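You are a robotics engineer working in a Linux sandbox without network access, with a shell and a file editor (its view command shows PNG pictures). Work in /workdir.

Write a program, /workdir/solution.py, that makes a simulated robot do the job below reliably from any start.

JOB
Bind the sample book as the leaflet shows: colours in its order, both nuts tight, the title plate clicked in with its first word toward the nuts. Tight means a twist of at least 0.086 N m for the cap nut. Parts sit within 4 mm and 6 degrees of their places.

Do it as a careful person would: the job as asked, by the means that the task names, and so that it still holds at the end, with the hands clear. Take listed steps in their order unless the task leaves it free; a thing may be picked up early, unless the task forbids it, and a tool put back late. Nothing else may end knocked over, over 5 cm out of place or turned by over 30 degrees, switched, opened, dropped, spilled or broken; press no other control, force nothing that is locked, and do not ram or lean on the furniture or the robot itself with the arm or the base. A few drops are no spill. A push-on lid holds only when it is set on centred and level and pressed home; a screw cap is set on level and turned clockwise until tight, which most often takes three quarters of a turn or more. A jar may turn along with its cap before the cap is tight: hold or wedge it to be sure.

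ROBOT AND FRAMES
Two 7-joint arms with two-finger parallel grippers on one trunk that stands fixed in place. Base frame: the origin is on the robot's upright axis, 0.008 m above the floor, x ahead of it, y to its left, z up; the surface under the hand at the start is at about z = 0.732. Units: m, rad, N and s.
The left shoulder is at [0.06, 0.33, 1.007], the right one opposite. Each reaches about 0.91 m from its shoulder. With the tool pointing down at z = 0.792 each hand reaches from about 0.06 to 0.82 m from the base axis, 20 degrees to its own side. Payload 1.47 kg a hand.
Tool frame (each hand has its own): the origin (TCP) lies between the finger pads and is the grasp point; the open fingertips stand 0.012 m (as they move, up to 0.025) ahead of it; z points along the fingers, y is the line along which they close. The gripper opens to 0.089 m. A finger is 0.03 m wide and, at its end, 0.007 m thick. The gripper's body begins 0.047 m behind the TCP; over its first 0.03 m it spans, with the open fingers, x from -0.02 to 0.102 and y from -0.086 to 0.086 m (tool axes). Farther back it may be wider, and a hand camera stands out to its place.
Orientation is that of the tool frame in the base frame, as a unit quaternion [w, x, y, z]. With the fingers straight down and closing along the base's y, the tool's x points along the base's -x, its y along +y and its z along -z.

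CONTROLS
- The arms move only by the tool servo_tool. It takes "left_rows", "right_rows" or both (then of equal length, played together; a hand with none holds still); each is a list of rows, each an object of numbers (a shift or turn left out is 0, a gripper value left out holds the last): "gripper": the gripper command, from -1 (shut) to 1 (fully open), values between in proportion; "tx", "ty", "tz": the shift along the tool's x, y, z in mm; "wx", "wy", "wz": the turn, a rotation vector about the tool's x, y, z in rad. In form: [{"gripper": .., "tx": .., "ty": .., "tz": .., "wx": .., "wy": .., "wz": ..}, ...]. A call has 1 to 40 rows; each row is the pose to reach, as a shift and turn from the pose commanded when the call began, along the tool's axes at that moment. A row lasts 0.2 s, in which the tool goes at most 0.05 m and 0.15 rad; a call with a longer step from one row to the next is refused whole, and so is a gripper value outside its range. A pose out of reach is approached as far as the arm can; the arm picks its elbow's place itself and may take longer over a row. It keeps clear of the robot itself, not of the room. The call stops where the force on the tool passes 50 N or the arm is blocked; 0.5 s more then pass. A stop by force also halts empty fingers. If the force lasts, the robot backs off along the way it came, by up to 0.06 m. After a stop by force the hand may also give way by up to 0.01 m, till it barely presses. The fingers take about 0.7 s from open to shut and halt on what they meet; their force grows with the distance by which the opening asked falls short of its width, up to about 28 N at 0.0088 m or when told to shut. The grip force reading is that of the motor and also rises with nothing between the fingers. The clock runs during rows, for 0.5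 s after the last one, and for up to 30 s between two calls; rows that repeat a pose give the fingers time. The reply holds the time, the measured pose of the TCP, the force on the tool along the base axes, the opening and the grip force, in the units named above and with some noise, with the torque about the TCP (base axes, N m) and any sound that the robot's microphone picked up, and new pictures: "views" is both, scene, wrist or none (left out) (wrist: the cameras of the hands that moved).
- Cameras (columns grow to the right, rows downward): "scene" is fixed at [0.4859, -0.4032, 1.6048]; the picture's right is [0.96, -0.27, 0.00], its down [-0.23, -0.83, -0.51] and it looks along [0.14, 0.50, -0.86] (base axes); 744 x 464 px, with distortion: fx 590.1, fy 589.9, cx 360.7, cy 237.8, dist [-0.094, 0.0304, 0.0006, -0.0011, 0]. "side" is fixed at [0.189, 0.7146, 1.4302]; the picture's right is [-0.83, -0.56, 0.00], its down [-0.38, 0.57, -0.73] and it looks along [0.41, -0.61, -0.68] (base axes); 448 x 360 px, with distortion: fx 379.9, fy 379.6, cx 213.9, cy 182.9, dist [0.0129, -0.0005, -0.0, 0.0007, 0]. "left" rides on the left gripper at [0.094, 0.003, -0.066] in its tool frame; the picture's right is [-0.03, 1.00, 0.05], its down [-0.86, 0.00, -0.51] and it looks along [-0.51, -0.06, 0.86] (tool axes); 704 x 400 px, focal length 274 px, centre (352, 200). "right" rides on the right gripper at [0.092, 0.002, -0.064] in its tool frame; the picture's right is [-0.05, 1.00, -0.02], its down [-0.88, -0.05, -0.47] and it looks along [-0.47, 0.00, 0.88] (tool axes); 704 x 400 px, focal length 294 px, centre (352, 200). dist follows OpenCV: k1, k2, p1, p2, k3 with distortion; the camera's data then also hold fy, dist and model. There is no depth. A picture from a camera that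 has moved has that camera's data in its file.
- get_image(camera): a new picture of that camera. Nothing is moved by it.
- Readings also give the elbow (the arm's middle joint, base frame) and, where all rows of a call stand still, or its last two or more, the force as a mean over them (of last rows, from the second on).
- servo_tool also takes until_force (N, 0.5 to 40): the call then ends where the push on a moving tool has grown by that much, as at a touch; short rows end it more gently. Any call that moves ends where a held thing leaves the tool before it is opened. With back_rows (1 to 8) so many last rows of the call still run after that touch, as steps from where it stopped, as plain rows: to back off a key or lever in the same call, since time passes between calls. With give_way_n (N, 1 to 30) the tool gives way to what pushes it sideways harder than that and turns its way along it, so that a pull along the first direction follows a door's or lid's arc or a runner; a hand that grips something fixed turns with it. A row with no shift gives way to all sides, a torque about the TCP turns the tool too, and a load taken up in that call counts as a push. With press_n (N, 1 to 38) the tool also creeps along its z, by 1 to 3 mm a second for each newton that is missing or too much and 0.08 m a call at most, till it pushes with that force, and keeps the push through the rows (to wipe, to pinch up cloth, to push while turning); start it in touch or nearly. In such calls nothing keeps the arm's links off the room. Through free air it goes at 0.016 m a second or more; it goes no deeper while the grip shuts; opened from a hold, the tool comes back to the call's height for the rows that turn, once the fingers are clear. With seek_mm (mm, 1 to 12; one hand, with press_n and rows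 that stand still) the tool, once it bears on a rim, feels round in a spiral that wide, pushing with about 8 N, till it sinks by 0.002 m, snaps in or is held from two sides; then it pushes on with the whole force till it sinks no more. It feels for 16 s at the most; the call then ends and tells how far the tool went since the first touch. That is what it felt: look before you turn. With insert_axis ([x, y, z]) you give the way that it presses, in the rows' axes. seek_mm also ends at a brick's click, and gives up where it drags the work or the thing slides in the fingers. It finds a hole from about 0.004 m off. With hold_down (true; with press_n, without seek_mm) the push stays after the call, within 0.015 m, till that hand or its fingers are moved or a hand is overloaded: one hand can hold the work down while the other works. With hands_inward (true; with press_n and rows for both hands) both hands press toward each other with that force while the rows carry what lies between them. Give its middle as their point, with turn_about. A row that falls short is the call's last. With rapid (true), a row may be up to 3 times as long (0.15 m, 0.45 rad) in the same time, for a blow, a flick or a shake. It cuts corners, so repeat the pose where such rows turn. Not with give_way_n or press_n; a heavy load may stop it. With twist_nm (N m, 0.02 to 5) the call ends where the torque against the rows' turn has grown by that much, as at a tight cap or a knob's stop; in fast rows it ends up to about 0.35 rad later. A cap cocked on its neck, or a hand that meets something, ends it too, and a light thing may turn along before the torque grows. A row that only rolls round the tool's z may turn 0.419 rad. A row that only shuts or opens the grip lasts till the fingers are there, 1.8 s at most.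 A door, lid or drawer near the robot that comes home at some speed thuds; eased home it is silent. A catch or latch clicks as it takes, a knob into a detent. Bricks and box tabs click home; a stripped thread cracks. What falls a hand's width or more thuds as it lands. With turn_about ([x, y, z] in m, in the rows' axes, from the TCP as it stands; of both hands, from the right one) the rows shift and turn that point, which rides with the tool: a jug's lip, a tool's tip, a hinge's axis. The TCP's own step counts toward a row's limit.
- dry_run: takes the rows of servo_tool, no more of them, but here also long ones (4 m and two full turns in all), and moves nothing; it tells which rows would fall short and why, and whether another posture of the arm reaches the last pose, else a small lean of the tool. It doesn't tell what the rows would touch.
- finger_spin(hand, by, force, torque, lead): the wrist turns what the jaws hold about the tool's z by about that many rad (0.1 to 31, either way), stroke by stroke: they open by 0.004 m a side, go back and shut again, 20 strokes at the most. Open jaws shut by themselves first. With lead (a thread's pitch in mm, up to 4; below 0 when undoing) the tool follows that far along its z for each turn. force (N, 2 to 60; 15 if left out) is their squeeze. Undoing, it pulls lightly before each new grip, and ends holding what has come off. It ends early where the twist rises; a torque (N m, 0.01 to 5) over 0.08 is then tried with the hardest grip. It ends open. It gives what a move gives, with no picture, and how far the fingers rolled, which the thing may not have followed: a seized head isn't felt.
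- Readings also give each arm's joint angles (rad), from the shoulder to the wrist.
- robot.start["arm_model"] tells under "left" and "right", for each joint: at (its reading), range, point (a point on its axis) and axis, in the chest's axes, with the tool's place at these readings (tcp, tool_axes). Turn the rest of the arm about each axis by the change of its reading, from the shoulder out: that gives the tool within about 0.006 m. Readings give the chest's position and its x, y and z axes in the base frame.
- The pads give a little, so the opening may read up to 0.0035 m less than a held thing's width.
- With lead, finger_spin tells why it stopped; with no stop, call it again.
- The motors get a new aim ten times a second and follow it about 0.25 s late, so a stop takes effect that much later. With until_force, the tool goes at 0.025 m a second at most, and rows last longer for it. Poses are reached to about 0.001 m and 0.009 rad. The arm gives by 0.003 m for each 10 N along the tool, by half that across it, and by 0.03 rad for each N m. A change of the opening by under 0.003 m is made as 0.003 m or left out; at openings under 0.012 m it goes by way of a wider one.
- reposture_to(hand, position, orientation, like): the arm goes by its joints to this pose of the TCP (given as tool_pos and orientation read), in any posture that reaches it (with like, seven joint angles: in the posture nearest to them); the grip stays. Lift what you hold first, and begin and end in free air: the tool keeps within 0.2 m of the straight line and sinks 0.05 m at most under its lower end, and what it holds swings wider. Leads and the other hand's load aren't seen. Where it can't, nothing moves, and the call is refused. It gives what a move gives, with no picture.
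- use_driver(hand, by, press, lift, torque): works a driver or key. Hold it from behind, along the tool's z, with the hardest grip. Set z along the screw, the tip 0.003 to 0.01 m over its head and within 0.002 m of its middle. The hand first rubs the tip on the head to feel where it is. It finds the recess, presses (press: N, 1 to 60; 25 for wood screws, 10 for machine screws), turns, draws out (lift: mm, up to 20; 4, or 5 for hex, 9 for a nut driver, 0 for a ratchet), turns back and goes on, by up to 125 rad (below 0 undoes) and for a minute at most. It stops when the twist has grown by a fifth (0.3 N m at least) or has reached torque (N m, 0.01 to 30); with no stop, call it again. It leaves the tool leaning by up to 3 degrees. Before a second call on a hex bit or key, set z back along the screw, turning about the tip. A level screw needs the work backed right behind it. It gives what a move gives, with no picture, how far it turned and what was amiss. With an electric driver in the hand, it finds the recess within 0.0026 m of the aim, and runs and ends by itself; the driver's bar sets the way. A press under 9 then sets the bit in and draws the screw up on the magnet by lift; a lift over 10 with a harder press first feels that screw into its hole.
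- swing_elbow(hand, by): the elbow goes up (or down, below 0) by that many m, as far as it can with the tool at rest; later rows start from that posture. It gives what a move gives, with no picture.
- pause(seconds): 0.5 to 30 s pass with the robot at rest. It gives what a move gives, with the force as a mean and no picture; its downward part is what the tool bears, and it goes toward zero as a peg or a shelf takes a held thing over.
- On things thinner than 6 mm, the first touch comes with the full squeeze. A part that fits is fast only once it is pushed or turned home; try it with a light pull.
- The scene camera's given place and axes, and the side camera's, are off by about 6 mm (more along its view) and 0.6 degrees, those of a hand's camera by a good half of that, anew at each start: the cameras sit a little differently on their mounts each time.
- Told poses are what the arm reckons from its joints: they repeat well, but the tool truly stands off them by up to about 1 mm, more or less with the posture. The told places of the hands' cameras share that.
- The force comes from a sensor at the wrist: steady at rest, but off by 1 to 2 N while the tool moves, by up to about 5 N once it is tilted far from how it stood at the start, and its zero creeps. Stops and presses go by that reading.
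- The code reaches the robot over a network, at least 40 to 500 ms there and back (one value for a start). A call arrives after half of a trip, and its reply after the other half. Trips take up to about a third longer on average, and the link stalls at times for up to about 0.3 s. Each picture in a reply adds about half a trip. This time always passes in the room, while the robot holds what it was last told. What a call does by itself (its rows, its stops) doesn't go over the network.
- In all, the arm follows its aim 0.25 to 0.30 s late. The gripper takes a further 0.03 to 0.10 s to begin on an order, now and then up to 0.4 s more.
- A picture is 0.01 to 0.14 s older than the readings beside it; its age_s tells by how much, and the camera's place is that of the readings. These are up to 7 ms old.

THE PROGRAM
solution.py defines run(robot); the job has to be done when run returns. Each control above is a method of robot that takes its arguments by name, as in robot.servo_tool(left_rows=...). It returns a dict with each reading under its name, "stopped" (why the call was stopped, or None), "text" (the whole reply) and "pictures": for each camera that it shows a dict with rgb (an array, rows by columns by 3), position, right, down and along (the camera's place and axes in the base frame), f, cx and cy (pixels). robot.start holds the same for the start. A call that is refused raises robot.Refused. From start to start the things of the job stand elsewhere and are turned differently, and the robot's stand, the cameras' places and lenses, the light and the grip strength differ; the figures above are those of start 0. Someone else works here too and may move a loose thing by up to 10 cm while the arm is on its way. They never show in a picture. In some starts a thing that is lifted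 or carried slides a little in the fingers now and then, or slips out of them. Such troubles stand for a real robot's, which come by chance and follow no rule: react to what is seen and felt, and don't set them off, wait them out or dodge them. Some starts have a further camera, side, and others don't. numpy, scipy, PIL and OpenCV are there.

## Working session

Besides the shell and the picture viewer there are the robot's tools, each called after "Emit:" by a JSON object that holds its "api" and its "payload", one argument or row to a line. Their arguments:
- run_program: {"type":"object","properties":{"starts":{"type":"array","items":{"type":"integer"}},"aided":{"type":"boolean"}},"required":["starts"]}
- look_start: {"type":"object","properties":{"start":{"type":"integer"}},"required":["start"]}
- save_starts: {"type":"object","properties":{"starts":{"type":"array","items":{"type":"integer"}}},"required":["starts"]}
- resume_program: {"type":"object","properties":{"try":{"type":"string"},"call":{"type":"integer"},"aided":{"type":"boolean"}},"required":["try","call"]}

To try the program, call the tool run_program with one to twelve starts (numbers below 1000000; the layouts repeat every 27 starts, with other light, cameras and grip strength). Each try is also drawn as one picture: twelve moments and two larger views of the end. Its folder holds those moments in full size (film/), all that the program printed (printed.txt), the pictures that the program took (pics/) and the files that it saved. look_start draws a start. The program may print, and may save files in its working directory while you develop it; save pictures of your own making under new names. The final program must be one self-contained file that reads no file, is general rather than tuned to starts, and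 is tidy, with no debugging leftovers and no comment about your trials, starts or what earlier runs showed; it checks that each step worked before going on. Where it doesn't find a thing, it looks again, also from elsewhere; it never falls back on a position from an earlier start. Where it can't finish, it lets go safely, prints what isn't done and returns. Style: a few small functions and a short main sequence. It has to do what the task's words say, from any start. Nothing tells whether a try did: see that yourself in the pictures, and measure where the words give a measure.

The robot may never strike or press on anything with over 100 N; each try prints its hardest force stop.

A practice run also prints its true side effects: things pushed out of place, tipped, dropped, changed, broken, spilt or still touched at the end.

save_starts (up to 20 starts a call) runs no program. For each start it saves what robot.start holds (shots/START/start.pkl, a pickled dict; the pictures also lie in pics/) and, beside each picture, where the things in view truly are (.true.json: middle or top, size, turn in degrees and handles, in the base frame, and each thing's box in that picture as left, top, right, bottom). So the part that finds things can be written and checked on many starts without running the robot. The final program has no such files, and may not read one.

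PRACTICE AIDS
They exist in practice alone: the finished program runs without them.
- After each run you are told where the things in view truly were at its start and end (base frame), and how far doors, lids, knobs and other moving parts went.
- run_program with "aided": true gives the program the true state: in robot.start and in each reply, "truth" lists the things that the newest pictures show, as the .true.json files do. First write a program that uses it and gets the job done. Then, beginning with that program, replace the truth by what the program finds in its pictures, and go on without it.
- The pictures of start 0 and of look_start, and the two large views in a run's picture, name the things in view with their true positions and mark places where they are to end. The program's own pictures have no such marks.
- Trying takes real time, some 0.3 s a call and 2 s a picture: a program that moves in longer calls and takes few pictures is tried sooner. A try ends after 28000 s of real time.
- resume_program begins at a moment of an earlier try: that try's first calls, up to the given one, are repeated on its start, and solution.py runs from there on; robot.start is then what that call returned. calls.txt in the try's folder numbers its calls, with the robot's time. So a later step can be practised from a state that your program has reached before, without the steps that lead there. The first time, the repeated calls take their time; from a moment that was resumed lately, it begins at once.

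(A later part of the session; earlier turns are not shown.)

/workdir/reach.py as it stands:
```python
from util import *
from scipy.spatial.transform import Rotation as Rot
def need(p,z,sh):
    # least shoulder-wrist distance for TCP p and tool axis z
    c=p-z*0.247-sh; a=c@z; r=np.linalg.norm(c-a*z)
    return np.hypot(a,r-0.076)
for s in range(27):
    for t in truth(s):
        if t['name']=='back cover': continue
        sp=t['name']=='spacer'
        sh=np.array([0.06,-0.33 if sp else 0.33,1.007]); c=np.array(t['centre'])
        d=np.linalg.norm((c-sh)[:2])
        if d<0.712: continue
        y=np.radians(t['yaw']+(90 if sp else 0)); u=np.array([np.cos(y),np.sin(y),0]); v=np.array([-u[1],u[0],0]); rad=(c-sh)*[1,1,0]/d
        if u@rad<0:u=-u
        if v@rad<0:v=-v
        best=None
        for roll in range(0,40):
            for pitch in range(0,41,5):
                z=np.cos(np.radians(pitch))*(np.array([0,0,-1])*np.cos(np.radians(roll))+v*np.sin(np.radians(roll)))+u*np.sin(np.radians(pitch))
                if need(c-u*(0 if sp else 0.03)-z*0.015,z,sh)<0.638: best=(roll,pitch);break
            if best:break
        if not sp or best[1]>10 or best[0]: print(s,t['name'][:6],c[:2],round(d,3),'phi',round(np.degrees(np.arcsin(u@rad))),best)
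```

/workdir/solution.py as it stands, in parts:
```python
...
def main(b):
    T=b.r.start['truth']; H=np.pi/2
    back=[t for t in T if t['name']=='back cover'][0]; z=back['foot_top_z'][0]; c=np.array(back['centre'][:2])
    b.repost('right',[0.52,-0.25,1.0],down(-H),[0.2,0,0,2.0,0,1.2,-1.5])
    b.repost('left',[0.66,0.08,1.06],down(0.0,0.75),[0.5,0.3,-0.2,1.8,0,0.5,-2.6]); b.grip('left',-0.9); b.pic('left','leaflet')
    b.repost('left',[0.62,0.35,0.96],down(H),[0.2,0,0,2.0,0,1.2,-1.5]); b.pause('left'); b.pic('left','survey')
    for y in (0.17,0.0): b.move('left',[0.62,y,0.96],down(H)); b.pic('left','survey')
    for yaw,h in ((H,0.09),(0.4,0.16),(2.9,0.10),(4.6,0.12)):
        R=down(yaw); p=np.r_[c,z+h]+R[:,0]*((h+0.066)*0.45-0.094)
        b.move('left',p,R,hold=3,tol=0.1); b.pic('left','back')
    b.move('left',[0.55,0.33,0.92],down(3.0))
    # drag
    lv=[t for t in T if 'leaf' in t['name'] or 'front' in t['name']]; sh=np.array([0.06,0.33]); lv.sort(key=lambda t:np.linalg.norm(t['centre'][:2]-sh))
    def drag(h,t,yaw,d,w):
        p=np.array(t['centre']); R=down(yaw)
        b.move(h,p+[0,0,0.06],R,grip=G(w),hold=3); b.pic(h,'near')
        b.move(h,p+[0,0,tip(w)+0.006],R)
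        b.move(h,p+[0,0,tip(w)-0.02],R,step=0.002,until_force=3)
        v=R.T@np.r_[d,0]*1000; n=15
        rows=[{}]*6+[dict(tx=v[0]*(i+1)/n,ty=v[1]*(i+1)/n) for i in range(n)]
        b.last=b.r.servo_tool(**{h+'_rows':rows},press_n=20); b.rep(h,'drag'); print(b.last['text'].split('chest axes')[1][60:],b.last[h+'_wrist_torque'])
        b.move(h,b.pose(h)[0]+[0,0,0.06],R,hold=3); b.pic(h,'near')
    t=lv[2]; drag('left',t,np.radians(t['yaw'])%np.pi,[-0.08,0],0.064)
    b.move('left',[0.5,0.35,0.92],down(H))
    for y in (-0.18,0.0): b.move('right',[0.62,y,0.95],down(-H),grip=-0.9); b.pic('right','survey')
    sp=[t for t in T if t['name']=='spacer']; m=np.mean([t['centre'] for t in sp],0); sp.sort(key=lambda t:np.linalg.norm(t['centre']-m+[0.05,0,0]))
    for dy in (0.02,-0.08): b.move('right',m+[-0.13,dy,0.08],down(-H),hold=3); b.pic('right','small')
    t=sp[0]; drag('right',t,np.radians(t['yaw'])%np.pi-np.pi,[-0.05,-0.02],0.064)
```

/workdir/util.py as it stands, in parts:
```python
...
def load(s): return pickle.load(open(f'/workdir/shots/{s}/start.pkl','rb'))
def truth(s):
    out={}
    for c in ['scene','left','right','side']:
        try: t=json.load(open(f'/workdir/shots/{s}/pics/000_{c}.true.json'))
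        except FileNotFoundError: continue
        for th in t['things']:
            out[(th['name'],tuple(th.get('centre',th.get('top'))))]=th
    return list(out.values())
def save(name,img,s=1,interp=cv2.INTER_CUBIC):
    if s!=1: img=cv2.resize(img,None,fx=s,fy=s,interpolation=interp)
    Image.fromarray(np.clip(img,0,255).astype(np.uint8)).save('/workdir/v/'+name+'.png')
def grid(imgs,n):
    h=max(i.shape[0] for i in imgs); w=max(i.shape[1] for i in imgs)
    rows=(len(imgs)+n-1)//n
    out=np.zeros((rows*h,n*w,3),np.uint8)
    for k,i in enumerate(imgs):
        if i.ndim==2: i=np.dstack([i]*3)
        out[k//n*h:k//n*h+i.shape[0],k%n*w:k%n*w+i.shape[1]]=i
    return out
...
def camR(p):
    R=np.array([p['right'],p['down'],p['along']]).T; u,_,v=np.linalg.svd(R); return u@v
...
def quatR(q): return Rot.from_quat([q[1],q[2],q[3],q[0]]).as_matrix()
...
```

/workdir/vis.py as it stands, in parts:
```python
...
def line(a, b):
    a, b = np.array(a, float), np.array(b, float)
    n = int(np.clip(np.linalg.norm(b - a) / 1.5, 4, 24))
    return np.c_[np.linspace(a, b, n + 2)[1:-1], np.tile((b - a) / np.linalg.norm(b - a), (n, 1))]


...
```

View /workdir/v/a.png

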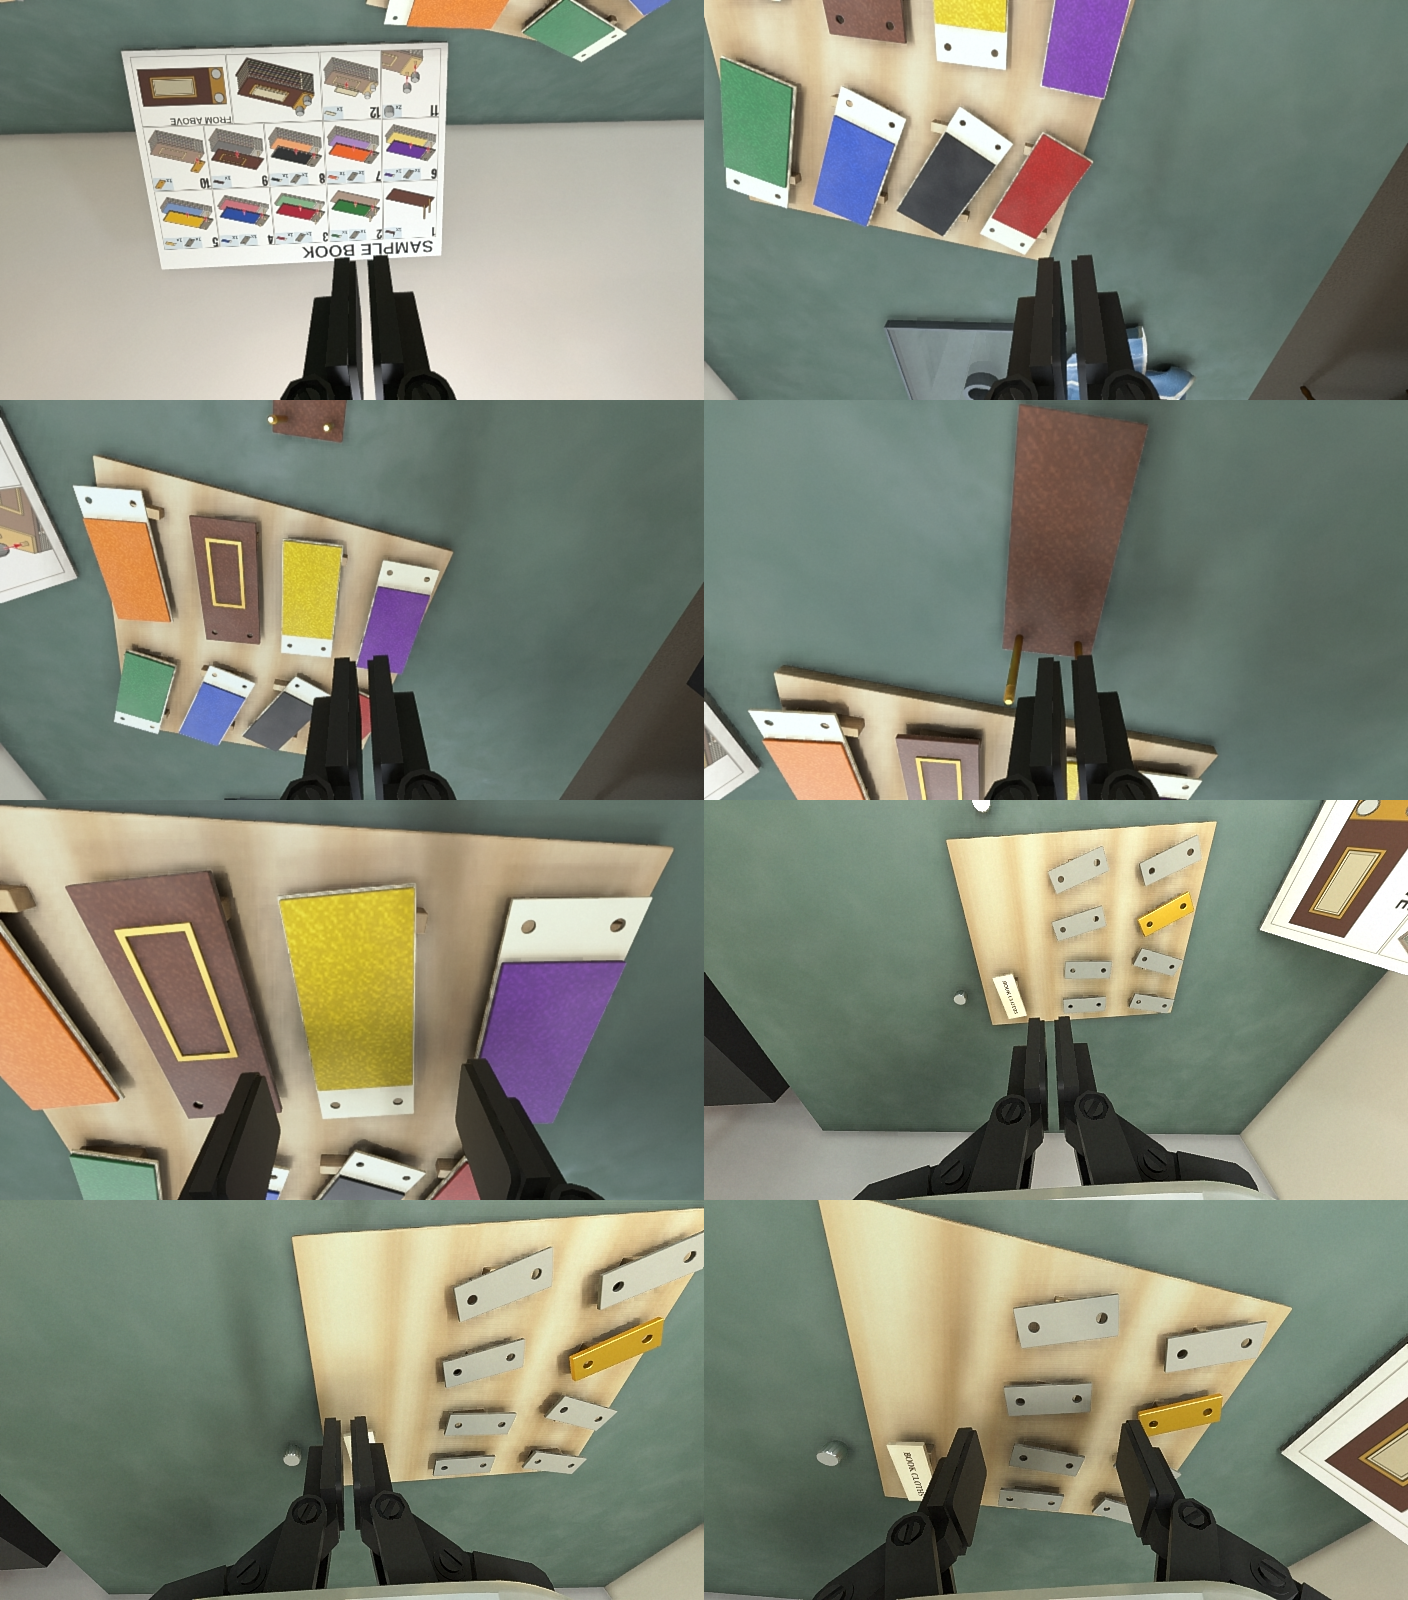

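```bash
cd /workdir && python reach.py; python -c "
from util import *
save('a',grid([cv2.resize(load(s)['pictures']['scene']['rgb'][:, 150:],None,fx=0.55,fy=0.55,interpolation=cv2.INTER_AREA) for s in range(27)],6))
"
```

```text
1 spacer [ 0.785 -0.061] 0.773 phi 64 (0, 20)
1 orange [0.781 0.409] 0.725 phi 14 (0, 10)
2 spacer [0.756 0.01 ] 0.775 phi 47 (0, 25)
3 spacer [ 0.782 -0.065] 0.769 phi 69 (0, 15)
3 black  [0.781 0.307] 0.721 phi 11 (0, 5)
3 front  [0.767 0.452] 0.717 phi 7 (0, 5)
4 green  [0.813 0.2  ] 0.764 phi 9 (10, 5)
4 spacer [ 0.789 -0.141] 0.753 phi 56 (0, 15)
4 black  [0.825 0.363] 0.766 phi 6 (11, 5)
8 yellow [0.814 0.276] 0.756 phi 1 (10, 0)
8 spacer [ 0.785 -0.045] 0.779 phi 29 (2, 40)
8 black  [0.832 0.436] 0.779 phi 23 (5, 35)
9 spacer [0.75  0.027] 0.777 phi 78 (0, 15)
9 spacer [ 0.756 -0.033] 0.757 phi 73 (0, 15)
9 front  [0.769 0.509] 0.731 phi 29 (0, 5)
10 blue s [0.825 0.291] 0.766 phi 4 (12, 0)
10 orange [0.783 0.138] 0.748 phi 4 (8, 0)
11 green  [0.873 0.335] 0.813 phi 31 (7, 40)
11 blue s [0.799 0.362] 0.74 phi 37 (0, 5)
11 orange [0.818 0.178] 0.773 phi 2 (14, 0)
12 purple [0.848 0.326] 0.788 phi 30 (1, 40)
12 orange [0.801 0.182] 0.756 phi 19 (2, 30)
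12 front  [0.773 0.352] 0.713 phi 24 (0, 0)
13 yellow [0.767 0.153] 0.729 phi 3 (4, 0)
13 purple [0.803 0.3  ] 0.744 phi 6 (6, 5)
14 blue s [0.837 0.3  ] 0.778 phi 10 (13, 10)
14 front  [0.809 0.142] 0.772 phi 11 (11, 15)
15 yellow [0.78  0.444] 0.729 phi 19 (0, 5)
16 black  [0.771 0.462] 0.723 phi 21 (0, 0)
17 green  [0.834 0.423] 0.78 phi 9 (14, 5)
17 blue s [0.815 0.26 ] 0.758 phi 2 (10, 0)
18 front  [0.772 0.354] 0.712 phi 8 (0, 0)
19 blue s [0.774 0.455] 0.725 phi 23 (0, 5)
20 orange [0.791 0.249] 0.735 phi 10 (3, 10)
20 black  [0.837 0.412] 0.781 phi 26 (2, 40)
21 blue s [0.807 0.273] 0.749 phi 13 (5, 15)
21 purple [0.772 0.11 ] 0.745 phi 8 (6, 5)
25 red sa [0.852 0.385] 0.794 phi 8 (18, 0)
25 purple [0.776 0.406] 0.72 phi 12 (0, 5)
25 black  [0.798 0.235] 0.744 phi 2 (7, 0)
```

View /workdir/v/a.png

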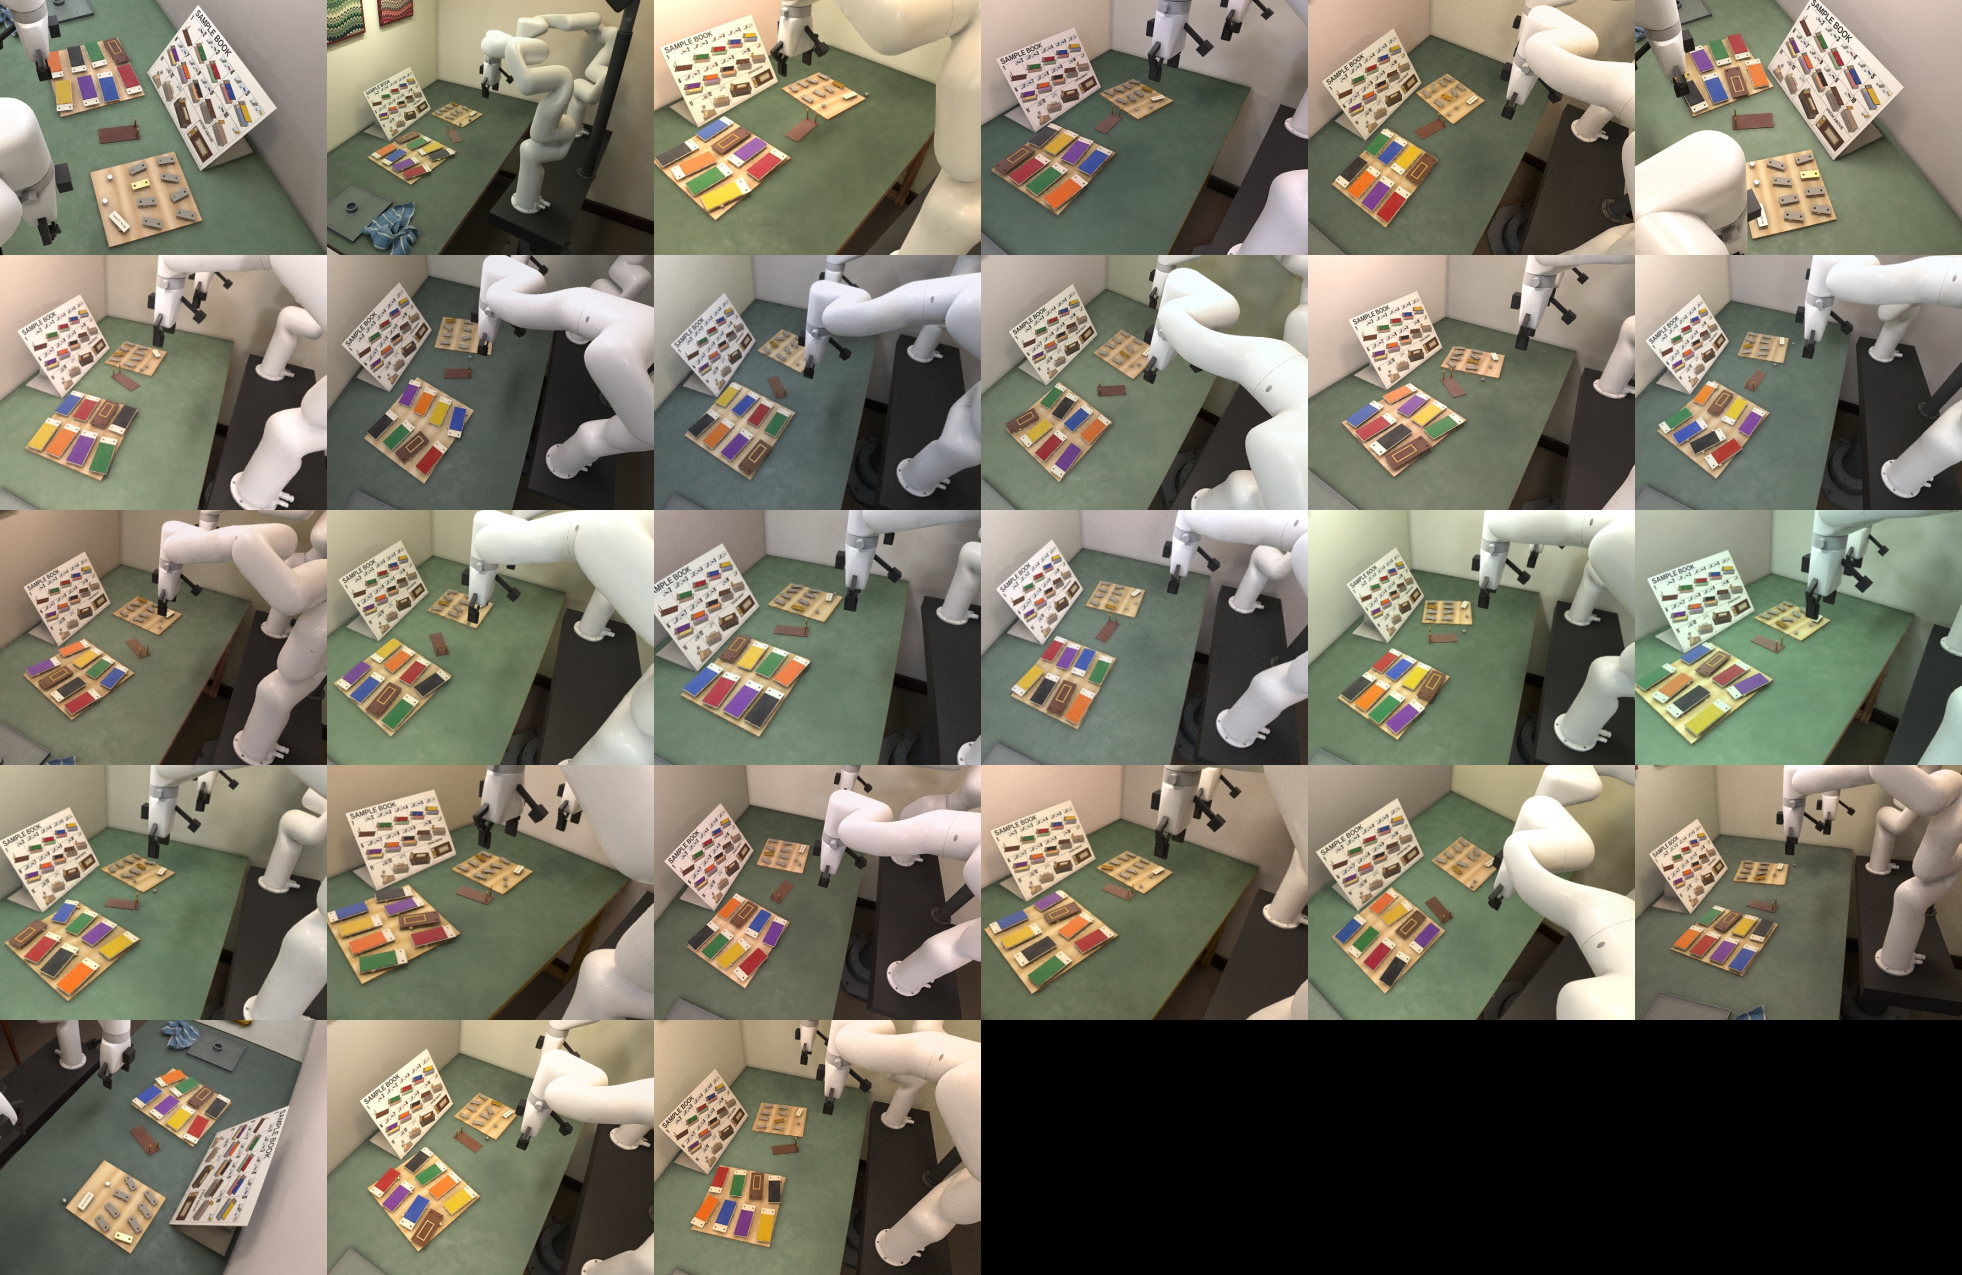

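```bash
cd /workdir && cat > /tmp/h.py <<'E'
import sys; sys.path.insert(0,'/workdir')
from util import *
ims=[]
for s,h,c in ((14,'left','scene'),(17,'left','scene'),(19,'left','scene'),(22,'left','scene'),(0,'right','scene'),(2,'left','scene')):
    d=load(s); p=d['pictures'][c]; t=np.array(d[h+'_tool_pos']); R=quatR(d[h+'_orientation'])
    def pr(P):
        q=(P-p['position'])@camR(p); K=np.array([[p['f'],0,p['cx']-.5],[0,p['fy'],p['cy']-.5],[0,0,1]])
        return cv2.projectPoints(q,np.zeros(3),np.zeros(3),K,np.array(p['dist'],float))[0][:,0]
    pts=np.array([[0,0,0],[0.102,0.025,-0.06],[0.102,-0.025,-0.06],[0,0.086,-0.06],[0,-0.086,-0.06],[0.1,0,-0.1],[0.1,0,-0.15],[0.1,0,-0.2]])
    u=pr(t+pts@R.T); m=pr(t+np.array([[0.03,0,-0.09]])@R.T)[0]; k=2.2; lo=m-110
    im=cv2.warpAffine(p['rgb'],np.array([[k,0,-lo[0]*k],[0,k,-lo[1]*k]]),(484,484),flags=cv2.INTER_CUBIC)
    for q in u: cv2.circle(im,tuple(((q-lo)*k).round().astype(int).tolist()),3,(255,0,0),-1)
    ims.append(im)
save('a',grid(ims,3))
for s in (0,27,1,28,5,32):
    T=truth(s); print(s,[(t['name'][:3],t['centre'][:2],t['yaw']) for t in sorted(T,key=lambda t:(t['name']=='spacer',t['centre'][0])) if t['name']!='spacer'][:5])
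print([ [t for t in truth(s) if t['name']=='back cover'][0]['size'] for s in range(27)])
print(np.round([[np.hypot(*(np.array([t for t in truth(s) if t['name']=='back cover'][0]['centre'][:2])-[0.06,y])) for y in (0.33,-0.33)] for s in range(27)],2).tolist())
E
python /tmp/h.py; ls runs/007_start11/pics | head; head -5 runs/007_start11/calls.txt; df -h /workdir | tail -1; python -c "
from util import *
d=load(0); print(d['arm_model']['left']); print(d.keys())"
```

```text
0 [('ora', [0.484, 0.423], 88.0), ('yel', [0.495, 0.279], 83.0), ('bla', [0.567, 0.43], 90.0), ('pur', [0.576, 0.279], 91.0), ('bac', [0.636, 0.095], 173.0)]
27 [('ora', [0.484, 0.423], 88.0), ('yel', [0.495, 0.279], 83.0), ('bla', [0.567, 0.43], 90.0), ('pur', [0.576, 0.279], 91.0), ('bac', [0.636, 0.095], 173.0)]
1 [('bla', [0.53, 0.273], 62.0), ('red', [0.548, 0.443], 61.0), ('bac', [0.58, 0.079], 142.0), ('yel', [0.603, 0.263], -112.0), ('pur', [0.625, 0.429], 70.0)]
28 [('bla', [0.53, 0.273], 62.0), ('red', [0.548, 0.443], 61.0), ('bac', [0.58, 0.079], 142.0), ('yel', [0.603, 0.263], -112.0), ('pur', [0.625, 0.429], 70.0)]
5 [('yel', [0.48, 0.458], -104.0), ('bla', [0.483, 0.307], 94.0), ('blu', [0.561, 0.311], -92.0), ('pur', [0.564, 0.459], -89.0), ('bac', [0.624, 0.144], -20.0)]
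32 [('yel', [0.48, 0.458], -104.0), ('bla', [0.483, 0.307], 94.0), ('blu', [0.561, 0.311], -92.0), ('pur', [0.564, 0.459], -89.0), ('bac', [0.624, 0.144], -20.0)]
[[0.127, 0.054, 0.052], [0.128, 0.054, 0.053], [0.125, 0.053, 0.051], [0.128, 0.054, 0.052], [0.132, 0.056, 0.054], [0.13, 0.055, 0.053], [0.132, 0.056, 0.054], [0.122, 0.052, 0.05], [0.126, 0.054, 0.052], [0.122, 0.052, 0.05], [0.131, 0.056, 0.054], [0.123, 0.052, 0.051], [0.123, 0.052, 0.05], [0.122, 0.052, 0.05], [0.128, 0.054, 0.053], [0.126, 0.053, 0.052], [0.127, 0.054, 0.052], [0.124, 0.053, 0.051], [0.122, 0.052, 0.05], [0.126, 0.053, 0.052], [0.13, 0.055, 0.053], [0.123, 0.052, 0.05], [0.124, 0.053, 0.051], [0.123, 0.052, 0.05], [0.13, 0.055, 0.053], [0.126, 0.053, 0.052], [0.123, 0.052, 0.051]]
[[0.62, 0.72], [0.58, 0.66], [0.54, 0.7], [0.65, 0.73], [0.68, 0.71], [0.59, 0.74], [0.61, 0.68], [0.54, 0.66], [0.62, 0.75], [0.56, 0.73], [0.67, 0.66], [0.65, 0.69], [0.59, 0.64], [0.63, 0.65], [0.7, 0.68], [0.6, 0.69], [0.6, 0.69], [0.66, 0.72], [0.58, 0.65], [0.58, 0.66], [0.6, 0.69], [0.69, 0.6], [0.56, 0.71], [0.54, 0.66], [0.55, 0.7], [0.68, 0.71], [0.58, 0.6]]
000_left.json
000_left.png
000_right.json
000_right.png
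000_scene.json
000_scene.png
000_side.json
000_side.png
005_left.json
005_left.png
1 5.7 s reposture_to
2 7.5 s reposture_to
3 9.5 s servo_tool
4 9.7 s get_image
5 11.6 s reposture_to
/dev/vda        252G  1.8G   80G   3% /
{'at': [1.33762, -0.28222, -0.88401, 2.07502, -0.22864, 1.25664, -2.59565], 'range': [[-3.05433, 3.05433], [-2.02458, 2.05949], [-3.05433, 3.05433], [-0.05236, 3.15905], [-3.05433, 3.05433], [-1.65806, 3.10669], [-3.05433, 3.05433]], 'point': [[0.06, 0.33, 0.0], [0.06, 0.33, 0.0], [0.0411, 0.4094, 0.2814], [0.088, 0.3877, 0.2907], [0.3956, 0.2217, 0.2565], [0.3956, 0.2217, 0.2565], [0.4605, 0.1823, 0.1595]], 'axis': [[0.0, 0.0, -1.0], [0.9729, 0.2311, 0.0], [0.0644, -0.271, -0.9604], [0.4453, 0.8691, -0.2154], [-0.813, 0.4932, 0.3094], [0.5187, 0.855, 0.0001], [0.0003, -0.0003, 1.0]], 'slides': [False, False, False, False, False, False, False], 'tcp': [0.4605, 0.1823, 0.0097], 'tool_axes': [[-1.0, -0.0006, 0.0003], [-0.0006, 1.0, 0.0003], [-0.0003, 0.0003, -1.0]]}
dict_keys(['stopped', 'text', 'time_s', 'left_tool_pos', 'left_orientation', 'left_force', 'left_wrist_torque', 'left_width', 'left_finger_force', 'left_joint angles', 'left_elbow', 'right_tool_pos', 'right_orientation', 'right_force', 'right_wrist_torque', 'right_width', 'right_finger_force', 'right_joint angles', 'right_elbow', 'chest position', 'chest axes', 'pictures', 'arm_model'])
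```

View /workdir/v/a.png

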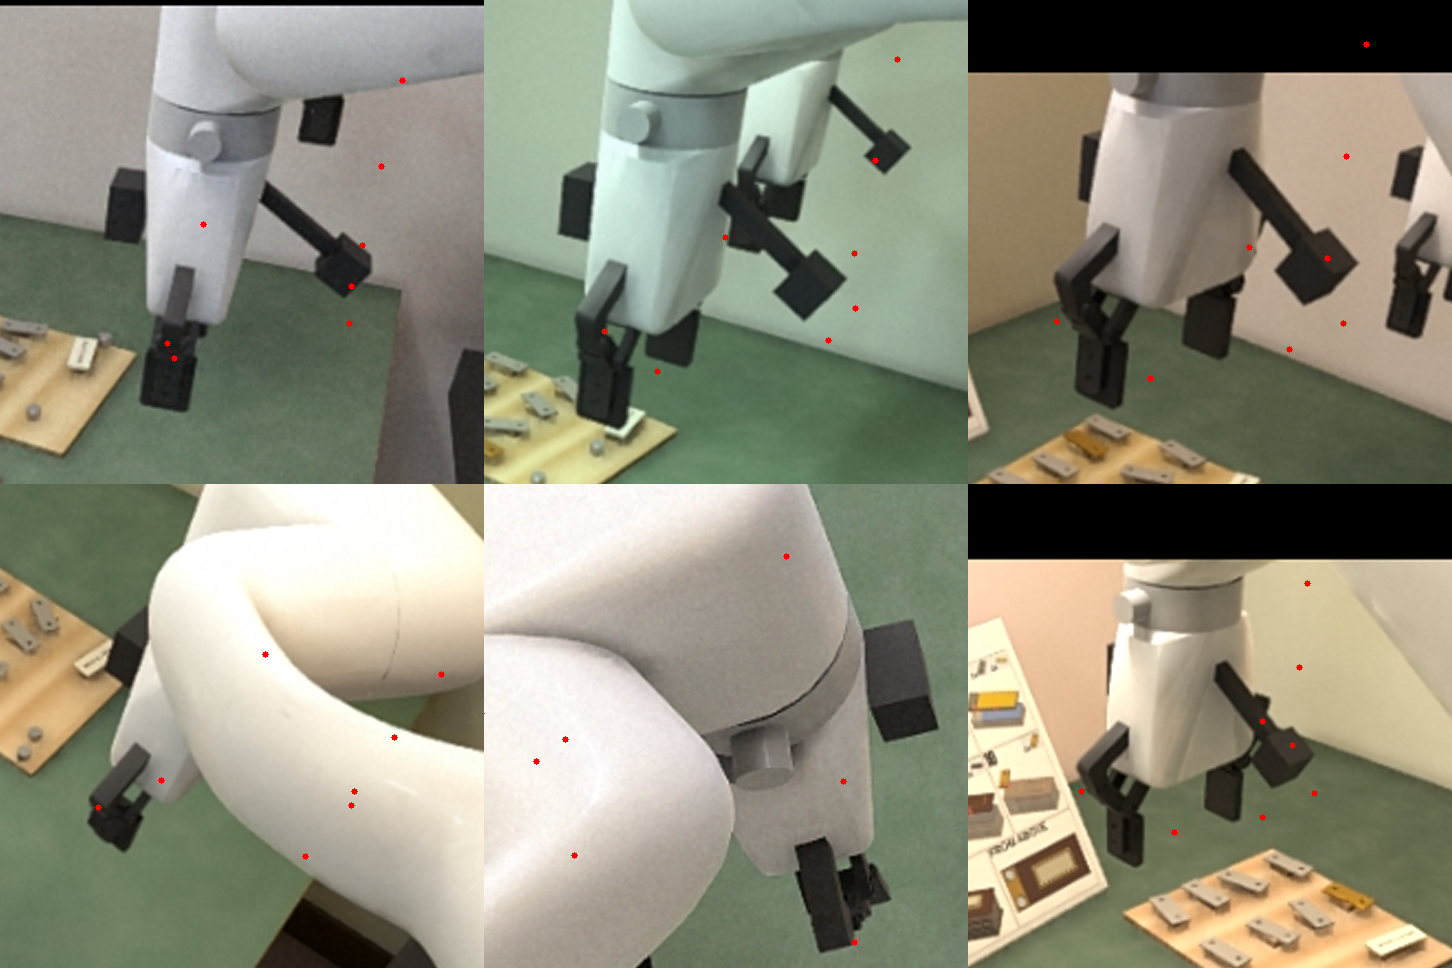

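```bash
cd /workdir && cat > /tmp/h.py <<'E'
import sys; sys.path.insert(0,'/workdir')
from util import *
ims=[]
res=0.004
for s in range(27):
    d=load(s); T=truth(s); z=[t for t in T if t['name']=='back cover'][0]['foot_top_z'][0]
    p=d['pictures']['scene']
    X,Y=np.meshgrid(np.arange(0.95,0.25,-res),np.arange(0.7,-0.45,-res),indexing='ij')
    P=np.dstack([X,Y,0*X+z+0.008]).reshape(-1,3)
    q=(P-p['position'])@camR(p); K=np.array([[p['f'],0,p['cx']-.5],[0,p['fy'],p['cy']-.5],[0,0,1]])
    uv=cv2.projectPoints(q,np.zeros(3),np.zeros(3),K,np.array(p['dist'],float))[0].reshape(*X.shape,2).astype('f')
    im=cv2.remap(p['rgb'],uv,None,cv2.INTER_LINEAR)
    px=lambda x,y:(int((0.7-y)/res),int((0.95-x)/res))
    cv2.circle(im,px(0.06,0.33),int(0.71/res),(255,255,0),1); cv2.circle(im,px(0.06,-0.33),int(0.71/res),(0,255,255),1)
    for x in (0.4,0.5): cv2.line(im,px(x,0.7),px(x,-0.45),(255,255,255),1)
    cv2.line(im,px(0.25,0),px(0.5,0),(255,255,255),1)
    cv2.putText(im,str(s),(3,170),0,0.5,(255,0,0),2)
    ims.append(im)
save('a',grid(ims,5),1.25)
E
python /tmp/h.py
```

```text
(no output)
```

View /workdir/v/a.png

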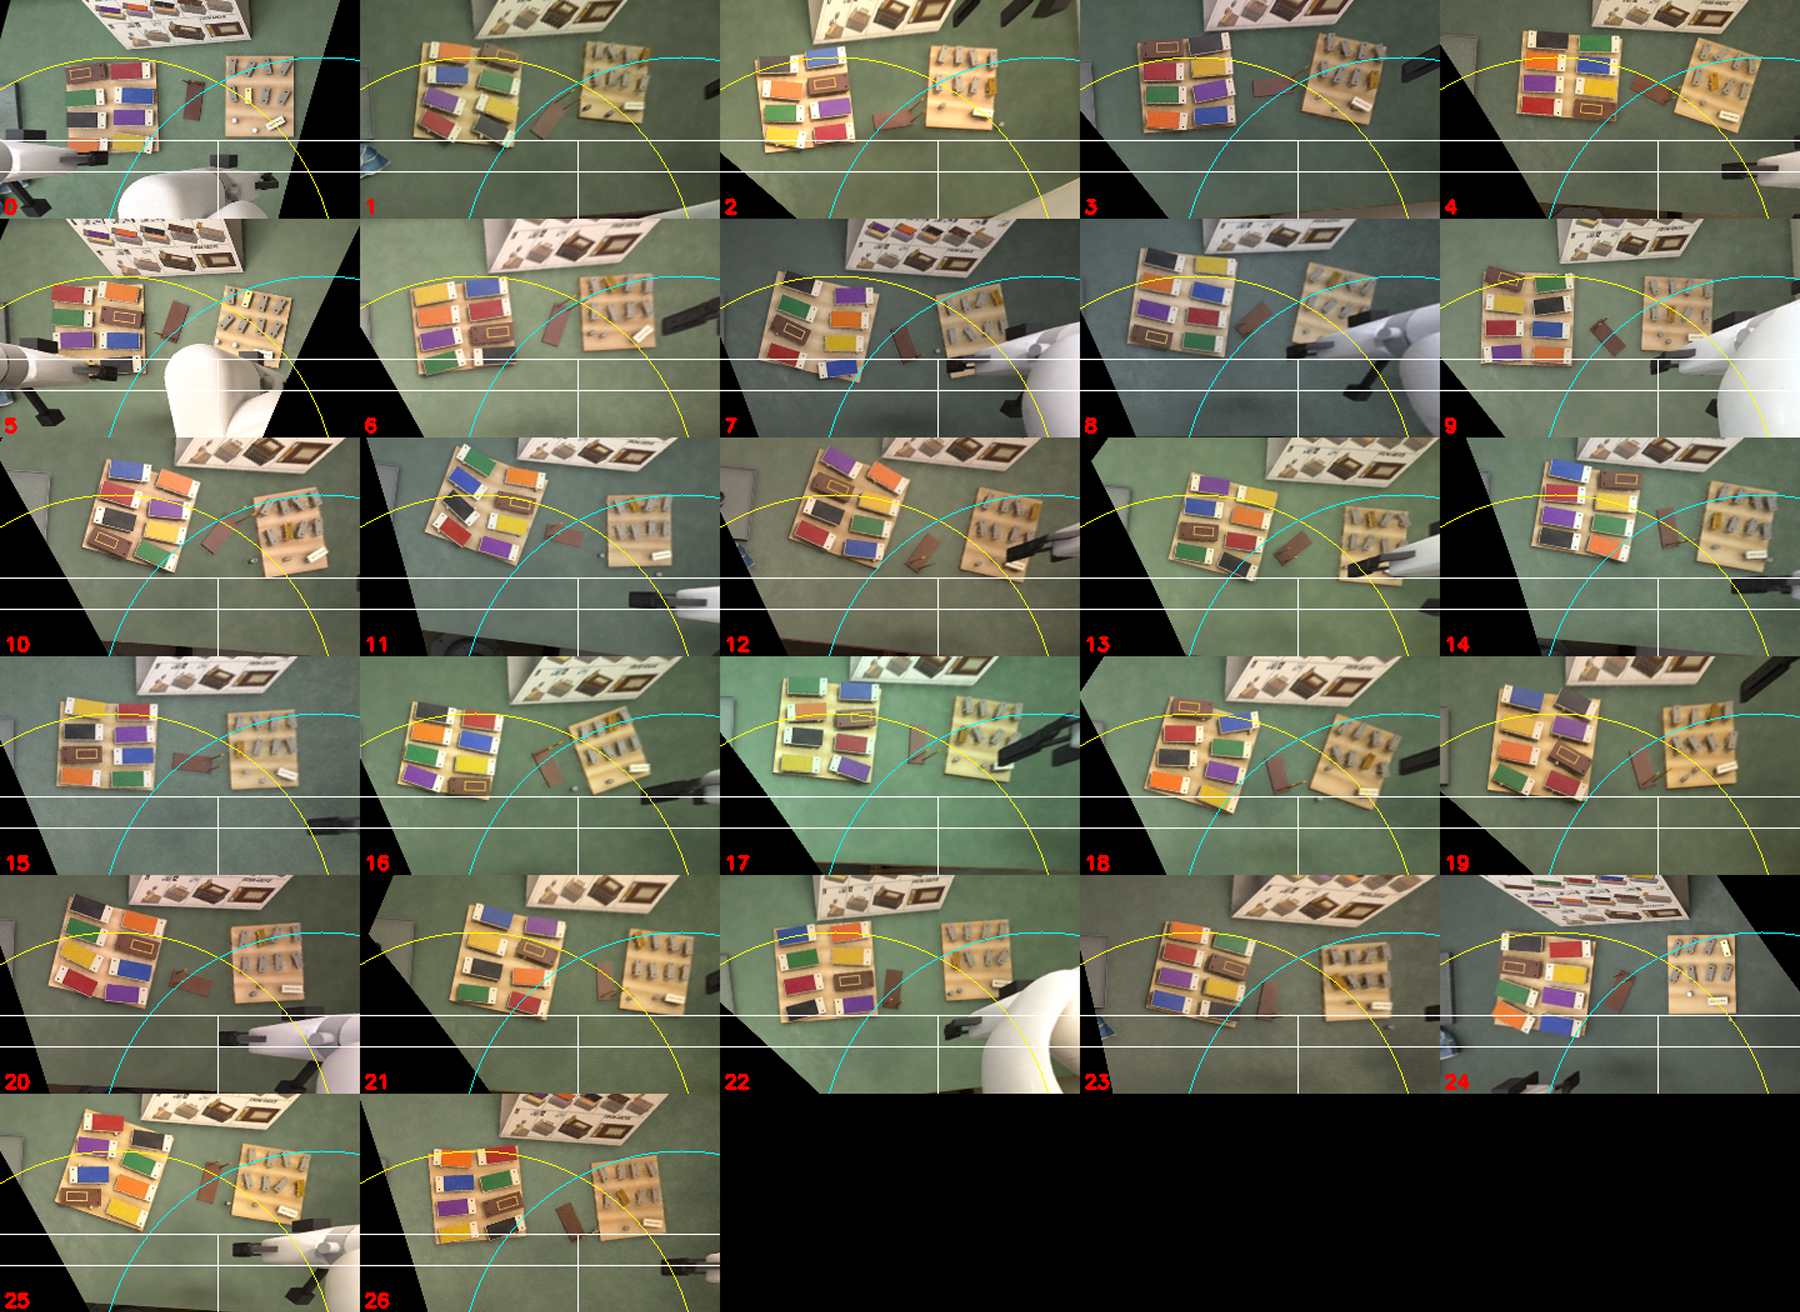

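```bash
cd /workdir && python -c "
from util import *
L=pickle.load(open('runs/003_start0/log.pkl','rb'))
save('a',grid([L[k][2]['pictures'][L[k][1]]['rgb'] for k in range(13,19)],2))
for k in range(13,19): print(L[k][0],L[k][2]['pictures'][L[k][1]]['position'])
"; cat runs/007_start11/pics/005_left.json
```

```text
 [0.4575 0.3532 1.0159]
 [ 0.527  -0.119   0.9857]
 [ 0.5679 -0.0657  0.8549]
 [ 0.4788 -0.0371  0.8488]
 [ 0.4773 -0.1656  0.849 ]
 [ 0.4781 -0.169   0.8602]
{"position": [0.5531, 0.081, 1.0463], "right": [0.0678, 0.9964, 0.0511], "down": [0.2869, -0.0685, 0.9555], "along": [0.9556, -0.0501, -0.2905], "f": 317.5, "cx": 352.0, "cy": 200.0, "age_s": 0.048}
```

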